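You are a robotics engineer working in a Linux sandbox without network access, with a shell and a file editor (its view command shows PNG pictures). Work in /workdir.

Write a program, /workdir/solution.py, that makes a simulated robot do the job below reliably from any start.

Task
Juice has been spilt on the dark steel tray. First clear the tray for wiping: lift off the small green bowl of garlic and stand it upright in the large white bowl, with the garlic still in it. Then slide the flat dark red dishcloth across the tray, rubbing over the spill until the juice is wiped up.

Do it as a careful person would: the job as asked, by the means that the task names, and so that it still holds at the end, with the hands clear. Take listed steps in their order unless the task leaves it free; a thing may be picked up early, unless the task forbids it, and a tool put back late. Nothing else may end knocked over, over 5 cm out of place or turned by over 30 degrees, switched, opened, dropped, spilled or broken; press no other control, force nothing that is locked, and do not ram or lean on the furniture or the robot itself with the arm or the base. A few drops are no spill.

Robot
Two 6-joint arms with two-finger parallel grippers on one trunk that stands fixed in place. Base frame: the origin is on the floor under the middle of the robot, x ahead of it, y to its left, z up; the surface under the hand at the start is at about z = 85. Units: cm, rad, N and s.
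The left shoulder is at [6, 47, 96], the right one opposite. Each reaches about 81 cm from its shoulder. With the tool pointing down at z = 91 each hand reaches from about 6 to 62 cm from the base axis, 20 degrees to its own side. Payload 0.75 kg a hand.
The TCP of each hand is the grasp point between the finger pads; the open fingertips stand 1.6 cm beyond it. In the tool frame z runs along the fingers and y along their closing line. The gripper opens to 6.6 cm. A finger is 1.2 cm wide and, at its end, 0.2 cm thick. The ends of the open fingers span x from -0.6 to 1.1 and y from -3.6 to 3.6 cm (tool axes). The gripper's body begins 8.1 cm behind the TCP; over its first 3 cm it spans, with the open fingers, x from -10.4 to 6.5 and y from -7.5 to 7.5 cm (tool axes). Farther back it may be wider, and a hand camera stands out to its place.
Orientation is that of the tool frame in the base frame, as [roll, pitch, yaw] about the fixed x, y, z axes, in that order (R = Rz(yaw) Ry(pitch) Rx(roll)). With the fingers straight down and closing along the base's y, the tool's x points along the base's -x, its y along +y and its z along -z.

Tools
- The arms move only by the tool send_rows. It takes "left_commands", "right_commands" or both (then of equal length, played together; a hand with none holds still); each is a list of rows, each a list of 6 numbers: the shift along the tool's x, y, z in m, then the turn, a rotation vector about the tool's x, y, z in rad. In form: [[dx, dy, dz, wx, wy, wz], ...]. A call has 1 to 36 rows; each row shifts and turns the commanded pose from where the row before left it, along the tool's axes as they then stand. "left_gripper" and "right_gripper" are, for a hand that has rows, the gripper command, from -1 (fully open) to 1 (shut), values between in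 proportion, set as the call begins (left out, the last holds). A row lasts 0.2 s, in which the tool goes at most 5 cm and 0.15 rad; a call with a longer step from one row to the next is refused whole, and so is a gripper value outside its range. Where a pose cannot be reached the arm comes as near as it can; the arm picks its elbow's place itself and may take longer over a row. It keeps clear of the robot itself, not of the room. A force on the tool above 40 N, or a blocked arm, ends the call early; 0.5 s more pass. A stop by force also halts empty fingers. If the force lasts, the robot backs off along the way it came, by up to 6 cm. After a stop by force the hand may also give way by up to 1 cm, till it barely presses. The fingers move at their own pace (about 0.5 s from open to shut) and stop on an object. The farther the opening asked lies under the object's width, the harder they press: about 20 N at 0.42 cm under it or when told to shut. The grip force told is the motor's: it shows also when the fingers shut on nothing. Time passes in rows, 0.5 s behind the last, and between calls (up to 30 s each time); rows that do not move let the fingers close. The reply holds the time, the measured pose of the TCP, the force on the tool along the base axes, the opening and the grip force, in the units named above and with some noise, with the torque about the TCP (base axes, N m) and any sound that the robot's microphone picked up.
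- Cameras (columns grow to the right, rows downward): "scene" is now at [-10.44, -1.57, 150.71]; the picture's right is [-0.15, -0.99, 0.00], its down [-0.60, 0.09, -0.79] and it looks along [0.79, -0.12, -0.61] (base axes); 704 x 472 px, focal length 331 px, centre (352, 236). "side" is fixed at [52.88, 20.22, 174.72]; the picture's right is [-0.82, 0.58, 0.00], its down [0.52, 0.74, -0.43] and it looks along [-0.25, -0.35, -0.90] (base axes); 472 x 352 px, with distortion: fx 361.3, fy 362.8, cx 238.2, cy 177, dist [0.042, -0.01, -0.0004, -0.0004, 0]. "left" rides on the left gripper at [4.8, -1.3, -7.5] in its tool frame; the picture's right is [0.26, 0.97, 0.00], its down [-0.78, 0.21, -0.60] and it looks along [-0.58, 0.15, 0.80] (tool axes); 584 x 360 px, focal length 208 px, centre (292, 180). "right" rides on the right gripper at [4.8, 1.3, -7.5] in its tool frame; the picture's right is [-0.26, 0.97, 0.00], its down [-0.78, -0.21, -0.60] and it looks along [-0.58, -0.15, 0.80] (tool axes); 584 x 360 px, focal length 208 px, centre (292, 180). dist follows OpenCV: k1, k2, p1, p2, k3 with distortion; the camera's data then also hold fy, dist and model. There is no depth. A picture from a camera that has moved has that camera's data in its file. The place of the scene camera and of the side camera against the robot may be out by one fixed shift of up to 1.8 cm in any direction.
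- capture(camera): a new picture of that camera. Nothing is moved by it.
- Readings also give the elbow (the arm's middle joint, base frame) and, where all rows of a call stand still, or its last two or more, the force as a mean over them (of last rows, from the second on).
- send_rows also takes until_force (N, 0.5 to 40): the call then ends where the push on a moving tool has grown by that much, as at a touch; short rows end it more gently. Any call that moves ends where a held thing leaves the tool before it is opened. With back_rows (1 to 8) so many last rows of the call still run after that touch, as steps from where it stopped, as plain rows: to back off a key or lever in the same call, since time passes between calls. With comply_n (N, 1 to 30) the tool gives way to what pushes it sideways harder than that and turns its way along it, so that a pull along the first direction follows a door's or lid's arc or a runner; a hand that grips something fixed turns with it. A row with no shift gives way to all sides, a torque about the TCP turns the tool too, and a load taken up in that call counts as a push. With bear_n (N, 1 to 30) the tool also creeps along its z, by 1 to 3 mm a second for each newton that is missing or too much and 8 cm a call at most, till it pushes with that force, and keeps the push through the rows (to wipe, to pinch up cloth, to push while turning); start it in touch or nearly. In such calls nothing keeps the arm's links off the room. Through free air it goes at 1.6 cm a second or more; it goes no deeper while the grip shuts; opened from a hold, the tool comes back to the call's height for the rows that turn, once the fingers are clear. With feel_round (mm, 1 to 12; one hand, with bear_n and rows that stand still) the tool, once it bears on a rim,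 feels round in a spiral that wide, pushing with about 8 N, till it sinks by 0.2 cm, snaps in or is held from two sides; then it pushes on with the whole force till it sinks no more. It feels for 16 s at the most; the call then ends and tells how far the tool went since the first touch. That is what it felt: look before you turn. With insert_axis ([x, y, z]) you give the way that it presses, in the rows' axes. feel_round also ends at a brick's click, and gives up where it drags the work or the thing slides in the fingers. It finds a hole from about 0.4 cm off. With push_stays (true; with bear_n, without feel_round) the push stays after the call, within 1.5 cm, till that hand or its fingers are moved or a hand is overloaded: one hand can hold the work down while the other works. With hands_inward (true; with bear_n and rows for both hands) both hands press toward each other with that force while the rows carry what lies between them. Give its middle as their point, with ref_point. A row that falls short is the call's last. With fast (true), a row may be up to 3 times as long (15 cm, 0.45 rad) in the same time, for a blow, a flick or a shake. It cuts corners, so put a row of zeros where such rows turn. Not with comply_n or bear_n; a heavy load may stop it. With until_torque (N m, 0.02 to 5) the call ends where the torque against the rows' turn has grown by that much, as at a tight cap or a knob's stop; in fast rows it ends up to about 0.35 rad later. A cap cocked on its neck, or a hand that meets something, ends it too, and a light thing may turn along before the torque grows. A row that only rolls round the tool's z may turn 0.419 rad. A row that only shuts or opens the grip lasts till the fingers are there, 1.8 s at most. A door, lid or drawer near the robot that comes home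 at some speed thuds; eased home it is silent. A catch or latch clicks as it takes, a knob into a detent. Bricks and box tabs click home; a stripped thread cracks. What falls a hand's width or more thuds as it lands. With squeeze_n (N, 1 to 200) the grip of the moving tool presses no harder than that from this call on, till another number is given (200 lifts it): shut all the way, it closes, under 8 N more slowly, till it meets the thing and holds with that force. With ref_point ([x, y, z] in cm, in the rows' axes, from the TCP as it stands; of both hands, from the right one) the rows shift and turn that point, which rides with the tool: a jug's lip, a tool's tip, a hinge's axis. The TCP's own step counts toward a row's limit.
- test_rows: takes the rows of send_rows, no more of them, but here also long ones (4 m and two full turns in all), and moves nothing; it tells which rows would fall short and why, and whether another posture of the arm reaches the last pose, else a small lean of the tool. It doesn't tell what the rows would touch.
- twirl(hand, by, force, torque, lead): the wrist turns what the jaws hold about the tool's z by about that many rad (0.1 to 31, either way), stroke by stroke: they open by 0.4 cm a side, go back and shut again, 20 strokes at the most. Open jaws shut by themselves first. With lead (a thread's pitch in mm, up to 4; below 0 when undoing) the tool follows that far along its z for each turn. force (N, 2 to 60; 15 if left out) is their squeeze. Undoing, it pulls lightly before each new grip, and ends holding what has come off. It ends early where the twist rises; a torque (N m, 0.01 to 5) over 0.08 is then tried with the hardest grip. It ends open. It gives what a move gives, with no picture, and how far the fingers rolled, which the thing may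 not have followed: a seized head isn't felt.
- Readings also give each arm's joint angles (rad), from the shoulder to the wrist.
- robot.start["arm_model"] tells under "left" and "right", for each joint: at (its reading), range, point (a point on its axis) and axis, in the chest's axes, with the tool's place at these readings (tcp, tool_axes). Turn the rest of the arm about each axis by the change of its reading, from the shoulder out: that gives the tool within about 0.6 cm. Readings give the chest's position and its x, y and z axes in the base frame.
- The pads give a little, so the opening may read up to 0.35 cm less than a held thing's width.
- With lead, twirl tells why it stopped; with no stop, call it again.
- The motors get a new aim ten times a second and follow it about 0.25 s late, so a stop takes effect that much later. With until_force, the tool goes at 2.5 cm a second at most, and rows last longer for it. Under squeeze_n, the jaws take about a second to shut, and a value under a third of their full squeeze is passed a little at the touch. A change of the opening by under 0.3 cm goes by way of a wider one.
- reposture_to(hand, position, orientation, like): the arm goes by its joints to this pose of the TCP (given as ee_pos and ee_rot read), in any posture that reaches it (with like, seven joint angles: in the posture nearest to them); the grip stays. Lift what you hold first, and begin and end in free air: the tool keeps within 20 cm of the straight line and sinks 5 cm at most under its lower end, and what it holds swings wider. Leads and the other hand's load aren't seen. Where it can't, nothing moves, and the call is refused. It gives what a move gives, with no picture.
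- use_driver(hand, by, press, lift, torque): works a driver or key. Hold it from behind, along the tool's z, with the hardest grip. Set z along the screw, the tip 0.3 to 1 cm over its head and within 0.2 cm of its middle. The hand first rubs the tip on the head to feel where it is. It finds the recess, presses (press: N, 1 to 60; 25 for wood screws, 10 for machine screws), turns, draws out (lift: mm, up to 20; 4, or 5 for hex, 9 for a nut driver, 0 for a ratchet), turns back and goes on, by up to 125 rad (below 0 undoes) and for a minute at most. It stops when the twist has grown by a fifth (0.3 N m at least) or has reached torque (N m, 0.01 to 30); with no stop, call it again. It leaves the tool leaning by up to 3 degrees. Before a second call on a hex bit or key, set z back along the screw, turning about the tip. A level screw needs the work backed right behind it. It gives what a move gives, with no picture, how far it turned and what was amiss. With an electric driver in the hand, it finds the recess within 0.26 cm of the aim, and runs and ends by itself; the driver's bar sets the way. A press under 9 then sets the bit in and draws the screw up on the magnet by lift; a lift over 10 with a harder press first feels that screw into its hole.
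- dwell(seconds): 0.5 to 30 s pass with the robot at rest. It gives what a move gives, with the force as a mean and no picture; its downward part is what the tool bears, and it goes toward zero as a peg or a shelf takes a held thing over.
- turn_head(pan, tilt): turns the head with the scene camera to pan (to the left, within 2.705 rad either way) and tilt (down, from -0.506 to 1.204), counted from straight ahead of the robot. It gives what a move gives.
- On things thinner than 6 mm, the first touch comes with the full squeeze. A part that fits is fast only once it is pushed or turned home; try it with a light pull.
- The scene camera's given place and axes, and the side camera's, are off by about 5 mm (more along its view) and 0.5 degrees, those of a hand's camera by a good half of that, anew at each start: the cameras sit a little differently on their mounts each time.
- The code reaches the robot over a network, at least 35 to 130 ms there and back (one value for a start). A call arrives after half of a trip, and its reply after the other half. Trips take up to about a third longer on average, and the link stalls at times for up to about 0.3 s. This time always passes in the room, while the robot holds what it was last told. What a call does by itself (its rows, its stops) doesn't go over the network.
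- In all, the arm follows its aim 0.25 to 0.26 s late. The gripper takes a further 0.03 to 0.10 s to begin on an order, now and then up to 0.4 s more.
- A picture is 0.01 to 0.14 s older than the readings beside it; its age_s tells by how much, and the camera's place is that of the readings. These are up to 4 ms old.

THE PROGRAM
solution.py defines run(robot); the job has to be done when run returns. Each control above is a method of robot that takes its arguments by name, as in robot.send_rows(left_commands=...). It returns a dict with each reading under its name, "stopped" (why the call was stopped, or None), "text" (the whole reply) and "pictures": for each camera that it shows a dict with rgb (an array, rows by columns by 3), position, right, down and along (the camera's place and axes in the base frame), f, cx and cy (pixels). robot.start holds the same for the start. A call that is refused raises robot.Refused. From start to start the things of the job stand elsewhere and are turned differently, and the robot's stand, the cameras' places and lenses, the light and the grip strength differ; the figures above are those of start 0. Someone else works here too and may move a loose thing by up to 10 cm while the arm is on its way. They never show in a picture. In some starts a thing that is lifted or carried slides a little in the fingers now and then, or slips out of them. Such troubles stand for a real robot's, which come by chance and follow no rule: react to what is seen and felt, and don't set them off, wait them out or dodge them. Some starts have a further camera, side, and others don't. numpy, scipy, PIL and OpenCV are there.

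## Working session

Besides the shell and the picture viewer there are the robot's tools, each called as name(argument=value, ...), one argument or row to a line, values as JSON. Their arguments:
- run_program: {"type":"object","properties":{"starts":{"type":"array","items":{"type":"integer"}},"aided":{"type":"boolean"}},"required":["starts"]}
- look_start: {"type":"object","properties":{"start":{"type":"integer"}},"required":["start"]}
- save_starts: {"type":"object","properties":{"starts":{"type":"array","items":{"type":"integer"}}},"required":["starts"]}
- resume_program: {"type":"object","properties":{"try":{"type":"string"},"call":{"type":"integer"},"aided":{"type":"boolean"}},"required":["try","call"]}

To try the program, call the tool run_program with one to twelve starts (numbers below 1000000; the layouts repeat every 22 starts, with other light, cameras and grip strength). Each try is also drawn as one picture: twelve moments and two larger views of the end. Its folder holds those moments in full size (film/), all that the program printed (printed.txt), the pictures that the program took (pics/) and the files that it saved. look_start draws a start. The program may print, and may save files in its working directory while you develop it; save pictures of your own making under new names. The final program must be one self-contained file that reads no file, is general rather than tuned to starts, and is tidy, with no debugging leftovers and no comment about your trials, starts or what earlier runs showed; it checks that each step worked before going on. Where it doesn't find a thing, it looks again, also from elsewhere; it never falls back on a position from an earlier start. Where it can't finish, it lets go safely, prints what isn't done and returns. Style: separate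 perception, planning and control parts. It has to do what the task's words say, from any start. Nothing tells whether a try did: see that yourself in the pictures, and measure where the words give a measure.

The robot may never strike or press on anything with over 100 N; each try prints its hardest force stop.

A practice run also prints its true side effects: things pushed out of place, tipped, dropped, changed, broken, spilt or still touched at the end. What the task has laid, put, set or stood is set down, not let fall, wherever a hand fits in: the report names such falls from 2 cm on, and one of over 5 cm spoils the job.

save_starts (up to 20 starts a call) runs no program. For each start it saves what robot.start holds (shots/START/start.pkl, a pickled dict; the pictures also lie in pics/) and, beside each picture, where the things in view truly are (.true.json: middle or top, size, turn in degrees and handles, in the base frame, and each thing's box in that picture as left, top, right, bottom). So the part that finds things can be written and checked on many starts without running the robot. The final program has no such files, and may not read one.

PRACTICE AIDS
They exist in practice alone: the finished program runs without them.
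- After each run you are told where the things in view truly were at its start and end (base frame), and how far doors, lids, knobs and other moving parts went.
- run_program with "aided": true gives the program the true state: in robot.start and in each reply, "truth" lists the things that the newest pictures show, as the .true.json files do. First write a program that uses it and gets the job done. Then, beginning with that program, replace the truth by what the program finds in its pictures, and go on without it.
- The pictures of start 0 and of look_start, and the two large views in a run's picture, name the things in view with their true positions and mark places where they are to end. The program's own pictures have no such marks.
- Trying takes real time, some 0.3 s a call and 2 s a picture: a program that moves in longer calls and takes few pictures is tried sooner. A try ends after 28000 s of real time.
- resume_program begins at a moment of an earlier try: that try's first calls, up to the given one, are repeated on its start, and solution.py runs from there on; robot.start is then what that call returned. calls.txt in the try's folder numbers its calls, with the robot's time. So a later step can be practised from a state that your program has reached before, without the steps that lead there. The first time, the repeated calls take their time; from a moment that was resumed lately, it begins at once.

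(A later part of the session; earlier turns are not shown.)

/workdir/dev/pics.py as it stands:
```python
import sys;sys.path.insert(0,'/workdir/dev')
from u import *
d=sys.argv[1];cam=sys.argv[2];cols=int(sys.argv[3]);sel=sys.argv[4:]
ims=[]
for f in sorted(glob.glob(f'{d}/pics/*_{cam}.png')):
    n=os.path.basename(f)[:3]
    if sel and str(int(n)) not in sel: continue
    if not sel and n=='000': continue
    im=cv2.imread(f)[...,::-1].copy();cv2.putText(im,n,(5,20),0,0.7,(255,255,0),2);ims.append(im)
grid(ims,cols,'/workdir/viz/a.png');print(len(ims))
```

```bash
cd /workdir && md5sum solution.py dev/final_v3.py && wc -l solution.py && ls runs | tail -15 && python3 dev/pics.py runs/038_start1034 right 3 13 24 50 100
```

```text
d72e8ce678014869ee3240a1ea59b4d8  solution.py
d72e8ce678014869ee3240a1ea59b4d8  dev/final_v3.py
1114 solution.py
037_start203
037_start207
037_start212
038_start1024
038_start1025
038_start1026
038_start1027
038_start1028
038_start1029
038_start1030
038_start1031
038_start1032
038_start1033
038_start1034
038_start1035
4
```

```bash
cd /workdir && sed -n 1,420p solution.py
```

```text
"""Clear the garlic bowl off the tray into the white bowl, then wipe up the juice.

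Lengths are in cm and angles in rad, in the robot's base frame unless noted.
"""
from dataclasses import dataclass

import cv2
import numpy as np
from scipy.optimize import least_squares
from scipy.spatial.transform import Rotation

UP = np.array([0.0, 0.0, 1.0])

# Measures of the counter and of the things on it.
COUNTER_Z = 85.0
WORK_AREA = (14.0, 80.0, -62.0, 48.0)       # x from, x to, y from, y to
BOWL_AREA = (16.0, 70.0, -62.0, 20.0)       # where the right arm could set a bowl down
CLOVE_AREA = (20.0, 72.0, -42.0, 32.0)      # where garlic that falls from the bowl may roll to
TRAY_HALF = np.array([16.25, 19.25])
TRAY_FLOOR_Z = COUNTER_Z + 0.4
TRAY_RIM_Z = COUNTER_Z + 1.6
CLOTH_SIDE = 12.5
CLOTH_TOP_Z = TRAY_FLOOR_Z + 0.9
GREEN_RADIUS = 5.45                         # inner edge of the rim
GREEN_HEIGHT = 5.3
GREEN_RIM_Z = TRAY_FLOOR_Z + GREEN_HEIGHT
WHITE_RADIUS = 10.3
WHITE_PROFILE = ((8.6, WHITE_RADIUS), (6.5, 9.95), (4.5, 9.2), (3.5, 8.6), (2.5, 7.8), (1.0, 5.9))
WHITE_RIM_Z = COUNTER_Z + 8.6
WHITE_FLOOR_Z = COUNTER_Z + 0.7
CLOVE_Z = COUNTER_Z + 0.8                   # the middle of one that lies on the counter or the tray
JUICE_CELL = 0.25
LEANING = 0.17                              # a smaller tilt of the green bowl counts as upright
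TIPPED = 0.9


def unit(vector):
    return vector / np.linalg.norm(vector)


def at_height(point, z):
    return np.array([point[0], point[1], z], float)


def angle_between(a, b):
    return float(np.arccos(np.clip(unit(a) @ unit(b), -1.0, 1.0)))


def gap_2d(a, b):
    return float(np.linalg.norm(np.asarray(a)[:2] - np.asarray(b)[:2]))


def turn_3d(rotation_vector):
    return Rotation.from_rotvec(rotation_vector).as_matrix()


def turn_2d(angle):
    return np.array([[np.cos(angle), -np.sin(angle)], [np.sin(angle), np.cos(angle)]])


# --------------------------------------------------------------------------
# Perception
# --------------------------------------------------------------------------

@dataclass
class Rim:
    """A bowl's rim: a circle in space."""
    centre: np.ndarray
    normal: np.ndarray
    support: float = 0.0        # share of the circle that the picture confirms

    def spokes(self, count):
        """Unit vectors all round, in the rim's plane."""
        first = unit(np.cross(self.normal, np.eye(3)[np.argmin(np.abs(self.normal))]))
        angles = np.linspace(0.0, 2 * np.pi, count, endpoint=False)[:, None]
        return np.cos(angles) * first + np.sin(angles) * np.cross(self.normal, first)

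    @property
    def tilt(self):
        return angle_between(self.normal, UP)

    @property
    def foot(self):
        """The middle of the green bowl's underside."""
        return self.centre - GREEN_HEIGHT * self.normal


@dataclass
class Rectangle:
    centre: np.ndarray
    half: np.ndarray
    yaw: float

    def to_local(self, points):
        return (np.asarray(points)[..., :2] - self.centre) @ turn_2d(self.yaw)

    def to_base(self, points):
        return np.asarray(points) @ turn_2d(self.yaw).T + self.centre

    def contains(self, points, margin=0.0):
        return np.all(np.abs(self.to_local(points)) <= self.half - margin, axis=-1)

    def grid(self):
        steps = [np.linspace(-half, half, 31) for half in self.half]
        return self.to_base(np.stack(np.meshgrid(*steps), axis=-1).reshape(-1, 2))


class View:
    """A picture with its camera, scaled so that the counter is neutral and near 1."""

    def __init__(self, picture, shift=(0.0, 0.0, 0.0)):
        self.origin = np.asarray(picture["position"], float) + shift
        self.axes = np.column_stack([picture[key] for key in ("right", "down", "along")])
        self.focal = float(picture["f"])
        self.middle = np.array([picture["cx"], picture["cy"]], float) - 0.5
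        rgb = np.asarray(picture["rgb"], np.float32)
        low, high = rgb.min(axis=2), rgb.max(axis=2)
        pale = (low >= np.percentile(low, 85)) & (low > 0.6 * high)
        white = np.median(rgb[pale], axis=0) if pale.sum() > 100 else np.full(3, 200.0)
        self.rgb = (rgb / np.maximum(white, 60.0)).astype(np.float32)

    def turn_about(self, pivot, rotation):
        self.origin = pivot + rotation @ (self.origin - pivot)
        self.axes = rotation @ self.axes

    def project(self, points):
        local = (points - self.origin) @ self.axes
        return self.middle + self.focal * local[..., :2] / np.maximum(local[..., 2:], 1e-2)

    def colours(self, points):
        """The colour seen toward each of a grid of points; black outside the picture."""
        pixels = np.clip(self.project(points), -9.0, 9999.0).astype(np.float32)
        return cv2.remap(self.rgb, pixels[..., 0], pixels[..., 1], cv2.INTER_LINEAR)

    def from_above(self, z, area, step):
        """The picture laid on a level plane: each cell's place and colour."""
        xs, ys = np.arange(area[0], area[1], step), np.arange(area[2], area[3], step)
        places = np.stack(np.meshgrid(xs, ys, [z], indexing="ij"), axis=-1)[:, :, 0]
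        return places, self.colours(places)


def area_around(point, reach):
    return point[0] - reach, point[0] + reach, point[1] - reach, point[1] + reach


def greenness(rgb):
    red, green, blue = np.moveaxis(rgb, -1, 0)
    return (green - np.maximum(red, blue)) / (green + 0.15)


def blobs(mask, least):
    """The connected parts of a mask with at least so many cells, largest first."""
    count, labels, stats, _ = cv2.connectedComponentsWithStats(mask.astype(np.uint8))
    order = sorted(range(1, count), key=lambda i: -stats[i, cv2.CC_STAT_AREA])
    return [labels == i for i in order if stats[i, cv2.CC_STAT_AREA] >= least]


def green_edge_rays(view, rim, spokes=120):
    """Sight lines to where the bowl's white inside first turns green, going outward."""
    radii = np.arange(1.0, 1.9 * GREEN_RADIUS, 0.04)
    points = rim.centre + rim.spokes(spokes)[:, None] * radii[:, None]
    colours = view.colours(points)
    green, light = greenness(colours), colours[..., 1]
    rays = []
    for spoke in range(spokes):
        hits = np.flatnonzero(green[spoke] > 0.07)
        if len(hits) == 0 or hits[0] < 15 or light[spoke, hits[0] - 15:hits[0]].max() < 0.25:
            continue
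        first = hits[0]
        half = 0.5 * green[spoke, first:first + 10].max()
        edge = first - 5 + np.argmax(green[spoke, first - 5:first + 10] >= half)
        rays.append(unit(points[spoke, edge] - view.origin))
    return np.array(rays).reshape(-1, 3), spokes


def fit_green_rim(view, guess, height_doubt, tilt_doubt):
    """Fit the green bowl's rim near a guess, held to its height and tilt by their doubts."""
    across, along = guess.spokes(4)[:2]

    def rim_of(x):
        return Rim(guess.centre + x[0] * across + x[1] * along + x[2] * guess.normal,
                   unit(guess.normal + x[3] * across + x[4] * along))

    def misses(x, rays):
        rim = rim_of(x)
        depth = (rim.centre - view.origin) @ rim.normal / (rays @ rim.normal)
        return np.linalg.norm(view.origin + depth[:, None] * rays - rim.centre, axis=1) - GREEN_RADIUS

    def cost(x, rays, scale):
        miss = misses(x, rays) / scale
        robust = np.sign(miss) * np.sqrt(np.log1p(miss ** 2))
        return np.concatenate([robust, [x[2] / height_doubt], x[3:] / tilt_doubt])

    x = np.zeros(5)
    for scale in (1.5, 0.6, 0.3, 0.25):
        rays, spokes = green_edge_rays(view, rim_of(x))
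        if len(rays) < 0.2 * spokes:
            return None
        x = least_squares(cost, x, args=(rays, scale), max_nfev=40).x
    rim = rim_of(x)
    rim.support = np.sum(np.abs(misses(x, rays)) < 0.35) / spokes
    return rim if rim.support >= 0.2 else None


def fit_resting_rim(view, guess, height_doubt, tilt_doubt):
    """Fit the rim of a bowl that may lean on something; the tilt's doubt is for one that does not."""
    rim = fit_green_rim(view, guess, height_doubt, 0.3)
    if rim is None or rim.tilt > LEANING:
        return rim
    return fit_green_rim(view, Rim(rim.centre, UP), height_doubt, tilt_doubt)


def find_green_bowl(view, white):
    """Seek a green rim round a white inside at each green patch, and within the white bowl."""
    step = 0.25
    places, colours = view.from_above(GREEN_RIM_Z, WORK_AREA, step)
    guesses = [at_height(white.centre, GREEN_RIM_Z)]
    for blob in blobs(greenness(colours) > 0.1, 3.0 / step ** 2)[:6]:
        patch = places[blob].mean(axis=0)
        guesses += [patch + offset * unit(at_height(patch - view.origin, 0.0)) for offset in (5.5, 2.5)]
    found = []
    for guess in guesses:
        rim = fit_resting_rim(view, Rim(guess, UP), 0.01, 0.001)
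        if rim is not None and rim.tilt < TIPPED:
            inside = view.colours(rim.centre + 0.7 * GREEN_RADIUS * rim.spokes(24)[None])
            if np.median(inside.min(axis=-1)) > 0.2:
                found.append(rim)
    return max(found, key=lambda rim: rim.support - 0.1 * rim.tilt, default=None)


def shows_garlic(view, rim):
    """Whether a close view finds cream-coloured cloves over much of the bowl's white floor."""
    points = rim.foot + 1.2 * rim.normal + rim.spokes(36)[:, None] * np.linspace(0.5, 3.0, 8)[:, None]
    red, _, blue = np.moveaxis(view.colours(points), -1, 0)
    return np.mean((red > 0.15) & (red > 1.12 * blue)) > 0.2


def count_stray_cloves(view, white):
    """Count small cream-coloured spots on the tray and the counter, leaving out the white bowl."""
    def is_seen_against_bowl(point):
        ray = (point - view.origin) / (point[2] - view.origin[2])
        return any(gap_2d(point + (COUNTER_Z + height - point[2]) * ray, white.centre) < radius + 1.0
                   for height, radius in WHITE_PROFILE)

    step = 0.2
    places, colours = view.from_above(CLOVE_Z, CLOVE_AREA, step)
    red, green, blue = np.moveaxis(blur(colours, 1.0), -1, 0)
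    cream = np.clip(green - blue, -0.1, 0.12) + 0.025 * blue
    mask = (cream - blur(cream, 12.0) > 0.033) & (blue > 0.3) & (red > 0.96 * green) & (red < 1.1 * green)
    disc = cv2.getStructuringElement(cv2.MORPH_ELLIPSE, (5, 5))     # wider than the glints on the tray's edge
    spots = blobs(cv2.morphologyEx(mask.astype(np.uint8), cv2.MORPH_OPEN, disc), 1.0 / step ** 2)
    return sum(spot.sum() < 12.0 / step ** 2 and not is_seen_against_bowl(places[spot].mean(axis=0))
               for spot in spots)


def find_white_bowl(view, area=BOWL_AREA, least=0.25):
    """Search the area for pale edges that follow the white bowl's rim and outline."""
    step, border = 0.2, 18.0
    wide = np.add(area, (-border, border, -border, border))
    places, colours = view.from_above(WHITE_RIM_Z, wide, step)
    pale = ((colours.min(axis=2) > 0.27) & (greenness(colours) < 0.06)).astype(np.float32)
    grey = blur(colours.mean(axis=2), 0.8)
    slope = (cv2.Sobel(grey, cv2.CV_32F, 0, 1) + 1j * cv2.Sobel(grey, cv2.CV_32F, 1, 0)) / 8
    slope -= blur(slope, 2.0)                   # soft shadows are no edges
    edges = cv2.erode(pale, np.ones((5, 5))) * slope ** 2 / (np.abs(slope) ** 2 + 0.005 ** 2)
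    edges = blur(edges, 1.2) - 0.5 * blur(edges, 6.0)
    paleness = cv2.blur(pale, (60, 60))

    # Places in the plane are complex numbers here, and edge directions doubled angles.
    outward = np.exp(2j * np.pi * np.arange(60) / 60)
    camera = complex(*view.origin[:2])

    def look_up(image, points):
        rows = np.clip(np.rint((points.real - wide[0]) / step).astype(int), 0, image.shape[0] - 1)
        columns = np.clip(np.rint((points.imag - wide[2]) / step).astype(int), 0, image.shape[1] - 1)
        return image[rows, columns]

    def best_in(box, spacing):
        centres = (np.arange(box[0], box[1], spacing)[:, None]
                   + 1j * np.arange(box[2], box[3], spacing)).reshape(-1, 1)
        centres = centres[look_up(paleness, centres[:, 0]) > 0.25]
        if len(centres) == 0:
            return 0.0, (0.0, 0.0, 0.0)
        rim = outline = None
        for height, radius in WHITE_PROFILE:
            scale = (view.origin[2] - WHITE_RIM_Z) / (view.origin[2] - COUNTER_Z - height)
            ring = camera + scale * (centres + radius * outward - camera)
            if rim is None:
                rim = outline = ring
            outline = np.where(((ring - outline) / outward).real > 0, ring, outline)
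        agreement = (look_up(edges, rim) + look_up(edges, outline)) / outward ** 2
        scores = agreement.real.mean(axis=1) / 2
        centre = centres[np.argmax(scores), 0]
        return float(scores.max()), (centre.real, centre.imag, WHITE_RIM_Z)

    _, coarse = best_in(area, 0.5)
    score, centre = best_in(area_around(coarse, 0.8), 0.1)
    return Rim(np.array(centre), UP, score) if score >= least else None


def blur(image, sigma):
    if np.iscomplexobj(image):
        return blur(image.real, sigma) + 1j * blur(image.imag, sigma)
    return cv2.GaussianBlur(np.ascontiguousarray(image, np.float32), (0, 0), sigma)


def correlate(image, kernel):
    return cv2.filter2D(image.astype(np.float32), -1, kernel.astype(np.float32),
                        borderType=cv2.BORDER_CONSTANT)


def find_tray(view):
    """Match a dark rectangle of the tray's size that has a bright edge and pale counter round it."""
    step = 0.3
    places, colours = view.from_above(TRAY_RIM_Z, WORK_AREA, step)
    light = np.clip(colours.min(axis=2) / 0.7, 0.0, 1.0)
    lines = cv2.morphologyEx(light, cv2.MORPH_TOPHAT, np.ones((7, 7)))
    span = np.arange(-95, 96) * step
    offsets = np.stack(np.meshgrid(span, span, indexing="ij"), axis=-1)

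    def match(yaw):
        depth = np.min(TRAY_HALF - np.abs(offsets @ turn_2d(yaw)), axis=-1)
        inner, outer = (depth > 0.8) & (depth < 3.0), (depth < 0.5) & (depth > -1.8)
        edge = np.abs(depth - 0.2) < 0.35
        score = correlate(light, outer / outer.sum() - inner / inner.sum())
        score += correlate(lines, edge / edge.sum())
        peak = np.unravel_index(np.argmax(score), score.shape)
        return score[peak], yaw, peak

    coarse = max(match(yaw) for yaw in np.radians(np.arange(-90, 90, 3)))
    score, yaw, peak = max(match(coarse[1] + turn) for turn in np.radians(np.arange(-2, 3)))
    return Rectangle(places[peak][:2], TRAY_HALF, yaw) if score > 0.3 else None


def cloth_mask(colours):
    red, green, blue = np.moveaxis(colours, -1, 0)
    return (red > 0.07) & (red > 2.2 * np.maximum(green, blue) + 0.01)


def find_cloth(view, area=WORK_AREA):
    """The rectangle round the largest dark red patch, if that is a good part of the cloth."""
    step = 0.2
    places, colours = view.from_above(CLOTH_TOP_Z, area, step)
    mask = cloth_mask(blur(colours, 1.0)).astype(np.uint8)
    patches = blobs(cv2.morphologyEx(mask, cv2.MORPH_OPEN, np.ones((5, 5))), 0.4 * (CLOTH_SIDE / step) ** 2)
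    if not patches:
        return None
    centre, size, degrees = cv2.minAreaRect(places[patches[0]][:, :2].astype(np.float32))
    if degrees > 45:
        size, degrees = size[::-1], degrees - 90
    return Rectangle(np.array(centre), np.array(size) / 2, np.radians(degrees))


def shows_cloth_at(view, point):
    _, colours = view.from_above(CLOTH_TOP_Z, area_around(point, 2.5), 0.25)
    return cloth_mask(blur(colours, 1.0)).mean() > 0.25


def find_juice(view, tray):
    """Places (x, y), one per cell of JUICE_CELL, where the tray's floor shows juice; None if it is dry."""
    places, colours = view.from_above(TRAY_FLOOR_Z, area_around(tray.centre, 26.0), JUICE_CELL)
    colours = blur(colours, 1.0)
    red, green, blue = np.moveaxis(colours, -1, 0)
    near_cloth = cv2.dilate(cloth_mask(colours).astype(np.uint8), np.ones((7, 7))) > 0
    orange = (red - 1.45 * blue > 0.07) & (green > 1.1 * blue)
    patches = blobs(orange & ~near_cloth & tray.contains(places, 1.0), 4)
    return np.concatenate([places[patch][:, :2] for patch in patches]) if patches else None


# --------------------------------------------------------------------------
# Planning
# --------------------------------------------------------------------------

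WALL_SLOPE = np.radians(19.0)       # the green bowl's wall, from the vertical
BITE = 1.1                          # how far past the rim the TCP goes
FINGERTIP = 1.6                     # how far the fingertips stand beyond the TCP
LEAST_ELBOW_BEND = 0.7              # a straighter arm reads its own friction as a large force
MOST_LEAN = np.radians(54.0)
HEADINGS = np.radians(np.arange(-60, 81, 20))       # round the rim, well within the wrist's roll
EASY_STRAIN = 0.4                   # a more strained pinch is better left to the other arm
IMPOSSIBLE_STRAIN = 3.0
NEAR_WHITE = WHITE_RADIUS + GREEN_RADIUS + 3.0      # nearer middles leave no room for the fingers
RUB_MARGINS = np.array([2.5, 1.0])  # round the juice: outward, and sideways, where the fingertips add to it
LANE_WIDTH = 1.3
CLEAR_Z = COUNTER_Z + 21.0
PARK_Z = COUNTER_Z + 28.0


@dataclass
class Pose:
    position: np.ndarray
    axes: np.ndarray

    @property
    def lean(self):
        return angle_between(self.axes[:, 2], -UP)

    def shifted(self, shift):
        return Pose(self.position + shift, self.axes)

    def turned(self, rotation_vector):
        return Pose(self.position, turn_3d(rotation_vector) @ self.axes)

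    def backed(self, distance):
        return self.shifted(-distance * self.axes[:, 2])

    def to_tool(self, rim):
        return Rim((rim.centre - self.position) @ self.axes, rim.normal @ self.axes, rim.support)

    def to_base(self, rim):
        return Rim(self.position + self.axes @ rim.centre, self.axes @ rim.normal, rim.support)


class Reach:
    """What one arm's links allow. The tool leans away from the shoulder to reach farther."""

    def __init__(self, start, side):
        model = start["arm_model"][side]
        shoulder, elbow, wrist = (np.array(model["point"][joint]) for joint in (1, 3, 5))
        self.shoulder = shoulder + start["chest position"]
```

View /workdir/viz/a.png

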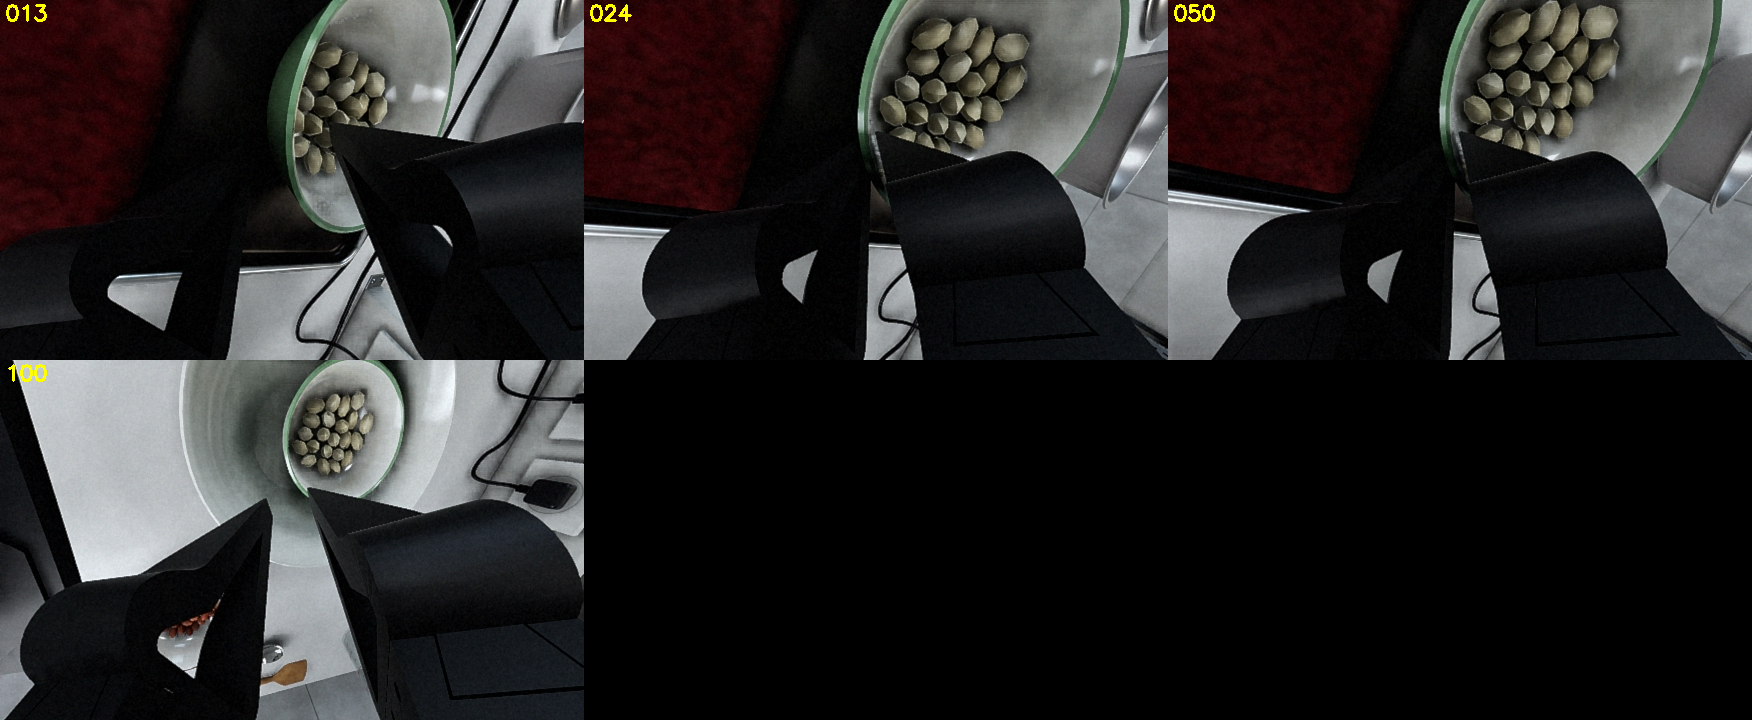

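```bash
cd /workdir && sed -n 420,780p solution.py
```

```text
        self.shoulder = shoulder + start["chest position"]
        self.hand = np.linalg.norm(np.array(model["tcp"]) - wrist)
        stretched = np.linalg.norm(elbow - shoulder) + np.linalg.norm(wrist - elbow)
        self.span = stretched * np.cos(LEAST_ELBOW_BEND / 2)

    def outward(self, point):
        return unit(at_height(point[:2] - self.shoulder[:2], 0.0))

    def distance(self, point):
        return gap_2d(point, self.shoulder)

    def farthest(self, z, lean):
        rise = z + self.hand * np.cos(lean) - self.shoulder[2]
        return np.sqrt(self.span ** 2 - rise ** 2) + self.hand * np.sin(lean)

    def overreach(self, pose):
        return np.linalg.norm(pose.backed(self.hand).position - self.shoulder) - self.span

    def leaned(self, pose):
        """The pose, leaning outward by as much more as it takes to be reached."""
        step = turn_3d(0.01 * np.cross(self.outward(pose.position), UP))
        while self.overreach(pose) > 0.0 and pose.lean < MOST_LEAN:
            pose = Pose(pose.position, step @ pose.axes)
        return pose

    def lean_for(self, point, least):
        """The smallest lean from the given one on that reaches the point; MOST_LEAN if none does."""
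        for lean in np.arange(least, MOST_LEAN, 0.01):
            if self.farthest(point[2], lean) >= self.distance(point):
                return lean
        return MOST_LEAN


def leaning_axes(outward, lean, closing):
    """Tool axes that lean outward, with the fingers closing 'along' that way or 'across' it."""
    z = np.sin(lean) * outward - np.cos(lean) * UP
    y = np.cos(lean) * outward + np.sin(lean) * UP if closing == "along" else np.cross(UP, outward)
    return np.column_stack([np.cross(y, z), y, z])


def way_to_park(reach, pose):
    """Up clear of the counter, then in near the shoulder, out of the head camera's view of the work."""
    place = at_height(reach.shoulder + (15.0, -7.0 * np.sign(reach.shoulder[1]), 0.0), PARK_Z)
    park = Pose(place, leaning_axes(reach.outward(place), 0.0, "along"))
    rise = CLEAR_Z - pose.position[2]
    if rise <= 0.0:
        return [park]
    drawn_in = np.clip(reach.distance(pose.position) - reach.farthest(CLEAR_Z, 0.1), 0.0, 0.7 * rise)
    return [pose.shifted(rise * UP - drawn_in * reach.outward(pose.position)), park]


def hand_outline(opening):
    """Points on the outside of the fingers, of their rail and of the cameras, in the tool frame."""
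    points = [(x, y, -7.2) for x in (-3.0, 3.0) for y in np.linspace(-7.5, 7.5, 9)]
    points += [(x, y, -7.6) for x in np.linspace(-10.4, 6.5, 10) for y in (-2.0, 2.0)]
    for z in np.linspace(-6.5, FINGERTIP, 10):
        width, thickness = (np.interp(z, (-4.5, FINGERTIP), ends) for ends in ((2.8, 0.7), (2.6, 0.2)))
        points += [(x * width, y * (opening / 2 + thickness), z) for x in (-1, 0, 1) for y in (-1, 1)]
    return np.array(points)


def clearance(points, white, inside):
    """How far points keep from the floor and from their side of the white bowl's wall."""
    heights, radii = np.array(WHITE_PROFILE[::-1]).T
    beyond = (np.linalg.norm(points[:, :2] - white.centre[:2], axis=1)
              - np.interp(points[:, 2] - COUNTER_Z, heights, radii))
    from_wall = np.maximum(-beyond - 0.4 if inside else beyond, points[:, 2] - WHITE_RIM_Z)
    return min(from_wall.min(), points[:, 2].min() - TRAY_FLOOR_Z)


def opening_for_wall(play, misfit):
    """The opening that leaves so much play round a wall that stands askew between the fingers."""
    return 0.4 + play + 3.0 * abs(misfit)


@dataclass
class Pinch:
    """A way to take the green bowl by its rim, with one finger inside and one outside."""
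    reach: Reach
    heading: float          # round the rim, from the side nearest the shoulder
    raised: float           # the fingers follow the wall (0) or point straight down (1)
    play: float

    def on_wall(self, rim):
        """The pose in which the fingers would lie flat on the wall."""
        way = turn_3d(self.heading * UP) @ self.reach.outward(rim.centre)
        inward = unit(way - (way @ rim.normal) * rim.normal)
        z = np.sin(WALL_SLOPE) * inward - np.cos(WALL_SLOPE) * rim.normal
        y = np.cos(WALL_SLOPE) * inward + np.sin(WALL_SLOPE) * rim.normal
        return Pose(rim.centre - (GREEN_RADIUS + 0.15) * inward + BITE * z,
                    np.column_stack([np.cross(y, z), y, z]))

    def pose(self, rim):
        wall = self.on_wall(rim)
        rising = self.raised * wall.lean * unit(np.cross(wall.axes[:, 2], -UP) + 1e-9)
        z = self.reach.leaned(wall.turned(rising)).axes[:, 2]
        x = unit(np.cross(wall.axes[:, 1], z))
        return Pose(wall.position, np.column_stack([x, np.cross(z, x), z]))

    def skew(self, rim):
        """The fingers' swing along the wall, and their misfit across it, which shutting takes out."""
        return np.arcsin(self.pose(rim).axes[:, 2] @ self.on_wall(rim).axes[:, :2])

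    def opening(self, rim):
        return opening_for_wall(self.play, self.skew(rim)[1])

    def held_rim(self, rim):
        """Where the rim lies in the tool frame once the fingers are shut."""
        wall = self.on_wall(rim)
        return wall.turned(self.skew(rim)[0] * wall.axes[:, 1]).to_tool(rim)

    def strain(self, rim, white):
        """How awkward the pinch is: by the tilt it causes, by lack of room, by dipping into the garlic."""
        pose, (swing, misfit) = self.pose(rim), np.abs(self.skew(rim))
        points = hand_outline(opening_for_wall(self.play, misfit)) @ pose.axes.T
        room = min(clearance(points + pose.backed(back).position, white, is_inside(rim, white))
                   for back in (0.0, 2.0, 4.0))
        tilting = max(0.0, pose.to_base(self.held_rim(rim)).tilt - rim.tilt)
        dip = max(0.0, rim.centre[2] - BITE - pose.position[2])
        impossible = pose.lean >= MOST_LEAN or misfit > 0.62 or swing > 0.42 or room < -1.0
        return (0.5 * (misfit + tilting) + 0.6 * swing + 0.3 * max(0.0, 1.5 - room) + 0.1 * dip
                + 0.1 * abs(self.heading) + 0.03 * self.raised + 0.08 * (2.6 - self.play)
                + IMPOSSIBLE_STRAIN * impossible)


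def best_pinch(reach, rim, white):
    """The least strained pinch for one arm, and its strain."""
    pinches = [Pinch(reach, heading, raised, play) for heading in HEADINGS
               for raised in (0.0, 0.5, 1.0) for play in (2.6, 1.5)]
    strains = [pinch.strain(rim, white) for pinch in pinches]
    return pinches[np.argmin(strains)], min(strains)


def is_well_held(held, as_pinched):
    """Whether the fingertips still reach well down the wall, and the bowl has not swung round."""
    rim_at_fingers = held.centre @ held.normal / held.normal[2]
    return FINGERTIP - rim_at_fingers > 1.4 and angle_between(held.normal, as_pinched.normal) < 0.4


def freeing_pose(reach, pose, rim, white):
    """Up off the floor and away from the white bowl's wall; drawn in if the arm is at full stretch."""
    gap = gap_2d(rim.centre, white.centre)
    aside = -min(gap, 2.0) if is_inside(rim, white) else np.clip(NEAR_WHITE - 1.0 - gap, 0.0, 2.5)
    freed = pose.shifted(5.0 * UP + aside * at_height(rim.centre - white.centre, 0.0) / max(gap, 0.1))
    return freed.shifted(-np.clip(reach.overreach(freed), 0.0, 1.5) * reach.outward(freed.position))


def holding_pose(reach, held, place, foot_z):
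    """The pose that holds the bowl over a place with its foot at foot_z, as level as it can be."""
    outward = reach.outward(place)
    level_lean = np.clip(np.arctan2(held.normal[1], -held.normal[2]) - 0.04, 0.0, WALL_SLOPE + 0.05)
    sideways = turn_3d(np.clip(np.arcsin(held.normal[0]), -0.3, 0.3) * outward)
    for lean in np.arange(level_lean, MOST_LEAN, 0.01):
        axes = sideways @ leaning_axes(outward, lean, "along")
        pose = Pose(at_height(place, foot_z) - axes @ held.foot, axes)
        if reach.distance(pose.position) <= reach.farthest(pose.position[2], lean):
            break
    return pose


def turning_way(reach, held, start, end, steps=6):
    """Poses in which the hand turns about the bowl while the bowl goes straight, briskly at first."""
    turn = Rotation.from_matrix(end.axes @ start.axes.T).as_rotvec()
    first, last = start.to_base(held).foot, end.to_base(held).foot
    way = []
    for share in np.arange(1, steps) / steps:
        axes = start.turned(share * turn).axes
        way.append(reach.leaned(Pose(first + np.sqrt(share) * (last - first) - axes @ held.foot, axes)))
    return [*way, end]


def level_carry_place(reach, place, foot_z):
    """The place, drawn toward the shoulder as far as is needed to hold the bowl level there."""
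    limit = reach.farthest(foot_z + GREEN_HEIGHT, WALL_SLOPE) + GREEN_RADIUS - 1.0
    return at_height(place, foot_z) - max(0.0, reach.distance(place) - limit) * reach.outward(place)


def place_beside(reach, white, bowl, foot_z):
    """Where the bowl, coming from its place, must have risen above the white bowl's rim."""
    gap = min(gap_2d(bowl, white.centre), NEAR_WHITE)
    return level_carry_place(reach, white.centre + gap * unit(at_height(bowl - white.centre, 0.0)), foot_z)


def place_inside(reach, white):
    """A little beyond the white bowl's middle, which leaves the outer finger room at its rim."""
    return white.centre + 0.9 * reach.outward(white.centre)


def is_inside(green, white):
    return gap_2d(green.centre, white.centre) < WHITE_RADIUS - 3.0


def relay_place(reaches, tray, cloth, juice):
    """The free place on the tray that the farther of the two arms reaches best."""
    places = Rectangle(tray.centre, tray.half - GREEN_RADIUS - 1.0, tray.yaw).grid()
    free = [place for place in places if not cloth.contains(place, -GREEN_RADIUS)
            and (juice is None or np.linalg.norm(juice - place, axis=1).min() > GREEN_RADIUS + 1.0)]
    return min(free, key=lambda place: max(reach.distance(place) for reach in reaches), default=None)


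def cloth_room(tray, cloth):
    """Where the cloth's middle may go without the cloth riding up the tray's edge."""
    turn = np.abs(turn_2d(cloth.yaw - tray.yaw))
    return Rectangle(tray.centre, tray.half - turn @ np.full(2, CLOTH_SIDE / 2) - 2.0, tray.yaw)


def rubbing_strokes(reach, room, wet):
    """Places for the cloth's middle: lanes to and fro within the outline of what is wet, then crosswise."""
    outward = reach.outward(wet.mean(axis=0))
    axes = turn_2d(np.arctan2(outward[1], outward[0]))
    fringe = RUB_MARGINS * Rim(np.zeros(3), UP).spokes(24)[:, :2]
    spots = ((wet @ axes)[:, None] + fringe).reshape(-1, 2)
    strokes = []
    for across in (0, 1):
        low, high = spots[:, across].min(), spots[:, across].max()
        lanes = np.linspace(low, high, int(np.ceil((high - low) / LANE_WIDTH)) + 1)
        for index, lane in enumerate(lanes[::-1] if across else lanes):
            along = spots[np.abs(spots[:, across] - lane) <= LANE_WIDTH / 2, 1 - across]
            ends = sorted((along.min(), along.max()), reverse=index % 2 == 1) if len(along) else []
            strokes += [(end, lane) if across else (lane, end) for end in ends]
    return room.to_base(np.clip(room.to_local(np.array(strokes) @ axes.T), -room.half, room.half))


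def cloth_rest(room, home, wet):
    """The place nearest the cloth's own where it leaves all that was wet in plain view."""
    places = room.grid()
    gaps = np.abs(room.to_local(places)[:, None] - room.to_local(wet)).max(axis=2).min(axis=1)
    covered = np.maximum(0.0, CLOTH_SIDE / 2 + 3.0 - gaps)
    return places[np.argmin(np.linalg.norm(places - home, axis=1) + 10.0 * covered)]


def squaring_turn(cloth, home):
    """The least turn that lays the square cloth's edges as they lay at first."""
    return (home.yaw - cloth.yaw + np.pi / 4) % (np.pi / 2) - np.pi / 4


def pressing_pose(reach, middle, lean):
    """Both fingertips level on the cloth, to either side of its middle."""
    axes = leaning_axes(reach.outward(middle), lean, "across")
    return Pose(at_height(middle, CLOTH_TOP_Z) - FINGERTIP * axes[:, 2], axes)


def rows_through(poses, pace, turn_pace=0.11):
    """Rows for send_rows that lead in straight lines from the first pose through the others."""
    rows = []
    for first, second in zip(poses, poses[1:]):
        shift = second.position - first.position
        turn = Rotation.from_matrix(first.axes.T @ second.axes).as_rotvec()
        count = int(np.ceil(max(np.linalg.norm(shift) / pace, np.linalg.norm(turn) / turn_pace, 1.0)))
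        for index in range(count):
            axes = first.axes @ turn_3d(turn * index / count)
            rows.append([float(value) for value in (*(shift @ axes / count / 100), *(turn / count))])
    return rows


# --------------------------------------------------------------------------
# Control
# --------------------------------------------------------------------------

FULL_OPENING = 6.6
ROWS_PER_CALL = 36
STILL = [0.0] * 6
RISING_LAG = 2.5                    # how far a loaded arm stays below its aim when it rises
SQUEEZES_N = (3.0, 5.5, 7.5, 11.0, 16.0, 60.0)
TOUCH_N = 6.0
PRESS_N = 4.0
BOWL_ATTEMPTS = 10
WIPE_ATTEMPTS = 8
LEAST_ROUNDS = 2                    # the second round takes up drops too small for the head camera


class Setback(Exception):
    """A step did not work out."""


class Arm:
    """One arm. It remembers its commanded pose (aim), which the soft joints only come near."""

    def __init__(self, robot, side):
        self.robot, self.side = robot, side
        self.reach = Reach(robot.start, side)
        self.reading = robot.start
        self.aim = self.pose
        self.twist = None           # how the hand is truly turned against its reading, in tool axes

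    @property
    def pose(self):
        angles = self.reading[self.side + "_ee_rot"]
        return Pose(np.array(self.reading[self.side + "_ee_pos"], float),
                    Rotation.from_euler("xyz", angles).as_matrix())

    @property
    def holds(self):
        return self.reading[self.side + "_width"] > 0.12 and self.reading[self.side + "_grip_force"] > 5.0

    def send(self, rows, opening=None, **options):
        """Play the rows; returns why they ended early, or None."""
        if opening is not None:
            options[self.side + "_gripper"] = 1.0 - 2.0 * min(opening / FULL_OPENING, 1.0)
        for first in range(0, len(rows), ROWS_PER_CALL):
            options[self.side + "_commands"] = rows[first:first + ROWS_PER_CALL]
            try:
                self.reading = self.robot.send_rows(**options)
            except self.robot.Refused as refusal:
                self.aim = self.pose
                raise Setback(f"a move was refused: {refusal}") from refusal
            if self.reading["stopped"] or "out of reach" in self.reading["text"]:
                self.aim = self.pose
                return self.reading["stopped"] or "out of reach"
        return None

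    def move(self, *poses, pace=2.5, **options):
        rows = rows_through([self.aim, *poses], pace)
        self.aim = poses[-1]
        stopped = self.send(rows, **options)
        if stopped:
            raise Setback(f"the {self.side} arm's move ended early ({stopped})")

    def steer(self, *poses, **options):
        """Go on through the poses, allowing for how far the arm now lags its aim."""
        lag = self.aim.position - self.pose.position
        self.move(*(pose.shifted(lag) for pose in poses), **options)

    def feel_down(self, depth):
        """Sink slowly by so much, or until something is touched."""
        start, self.aim = self.aim, self.aim.shifted(-depth * UP)
        self.send(rows_through([start, self.aim], 0.3), until_force=TOUCH_N)

    def set_fingers(self, opening):
        self.send([STILL] * 2, opening=opening)

    def shut_gently(self):
        """Raise the squeeze by steps, so that what is gripped turns into line without a jerk."""
        for force in SQUEEZES_N:
            self.send([STILL], opening=0.0, squeeze_n=force)

    def look(self):
        view = View(self.robot.capture(camera=self.side)["pictures"][self.side])
        if self.twist is not None:
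            view.turn_about(self.pose.position, self.pose.axes @ self.twist @ self.pose.axes.T)
        return view

    def learn_vertical(self, seen_up):
        """Correct the hand camera by the way in which it saw an upright thing lean."""
        self.twist = turn_3d(np.cross(seen_up, UP) @ self.pose.axes)

    def park(self):
        """Draw the fingers out of whatever they are at, then take the hand out of the way."""
        depth = COUNTER_Z + 14.0 - self.pose.position[2]
        if depth > 0.0:
            self.move(self.aim.shifted((depth + 1.0) * unit(UP - self.aim.axes[:, 2])), pace=1.2)
        way = way_to_park(self.reach, self.aim)
        if np.linalg.norm(self.pose.position - way[-1].position) > 4.0:
            self.move(*way, pace=3.5)


class Head:
    """The head camera, with the shift that makes it agree with the hand camera."""

    GAZES = ((-0.1, 0.85), (-0.4, 0.8), (0.25, 0.8), (-0.1, 0.6))      # pan, tilt
```

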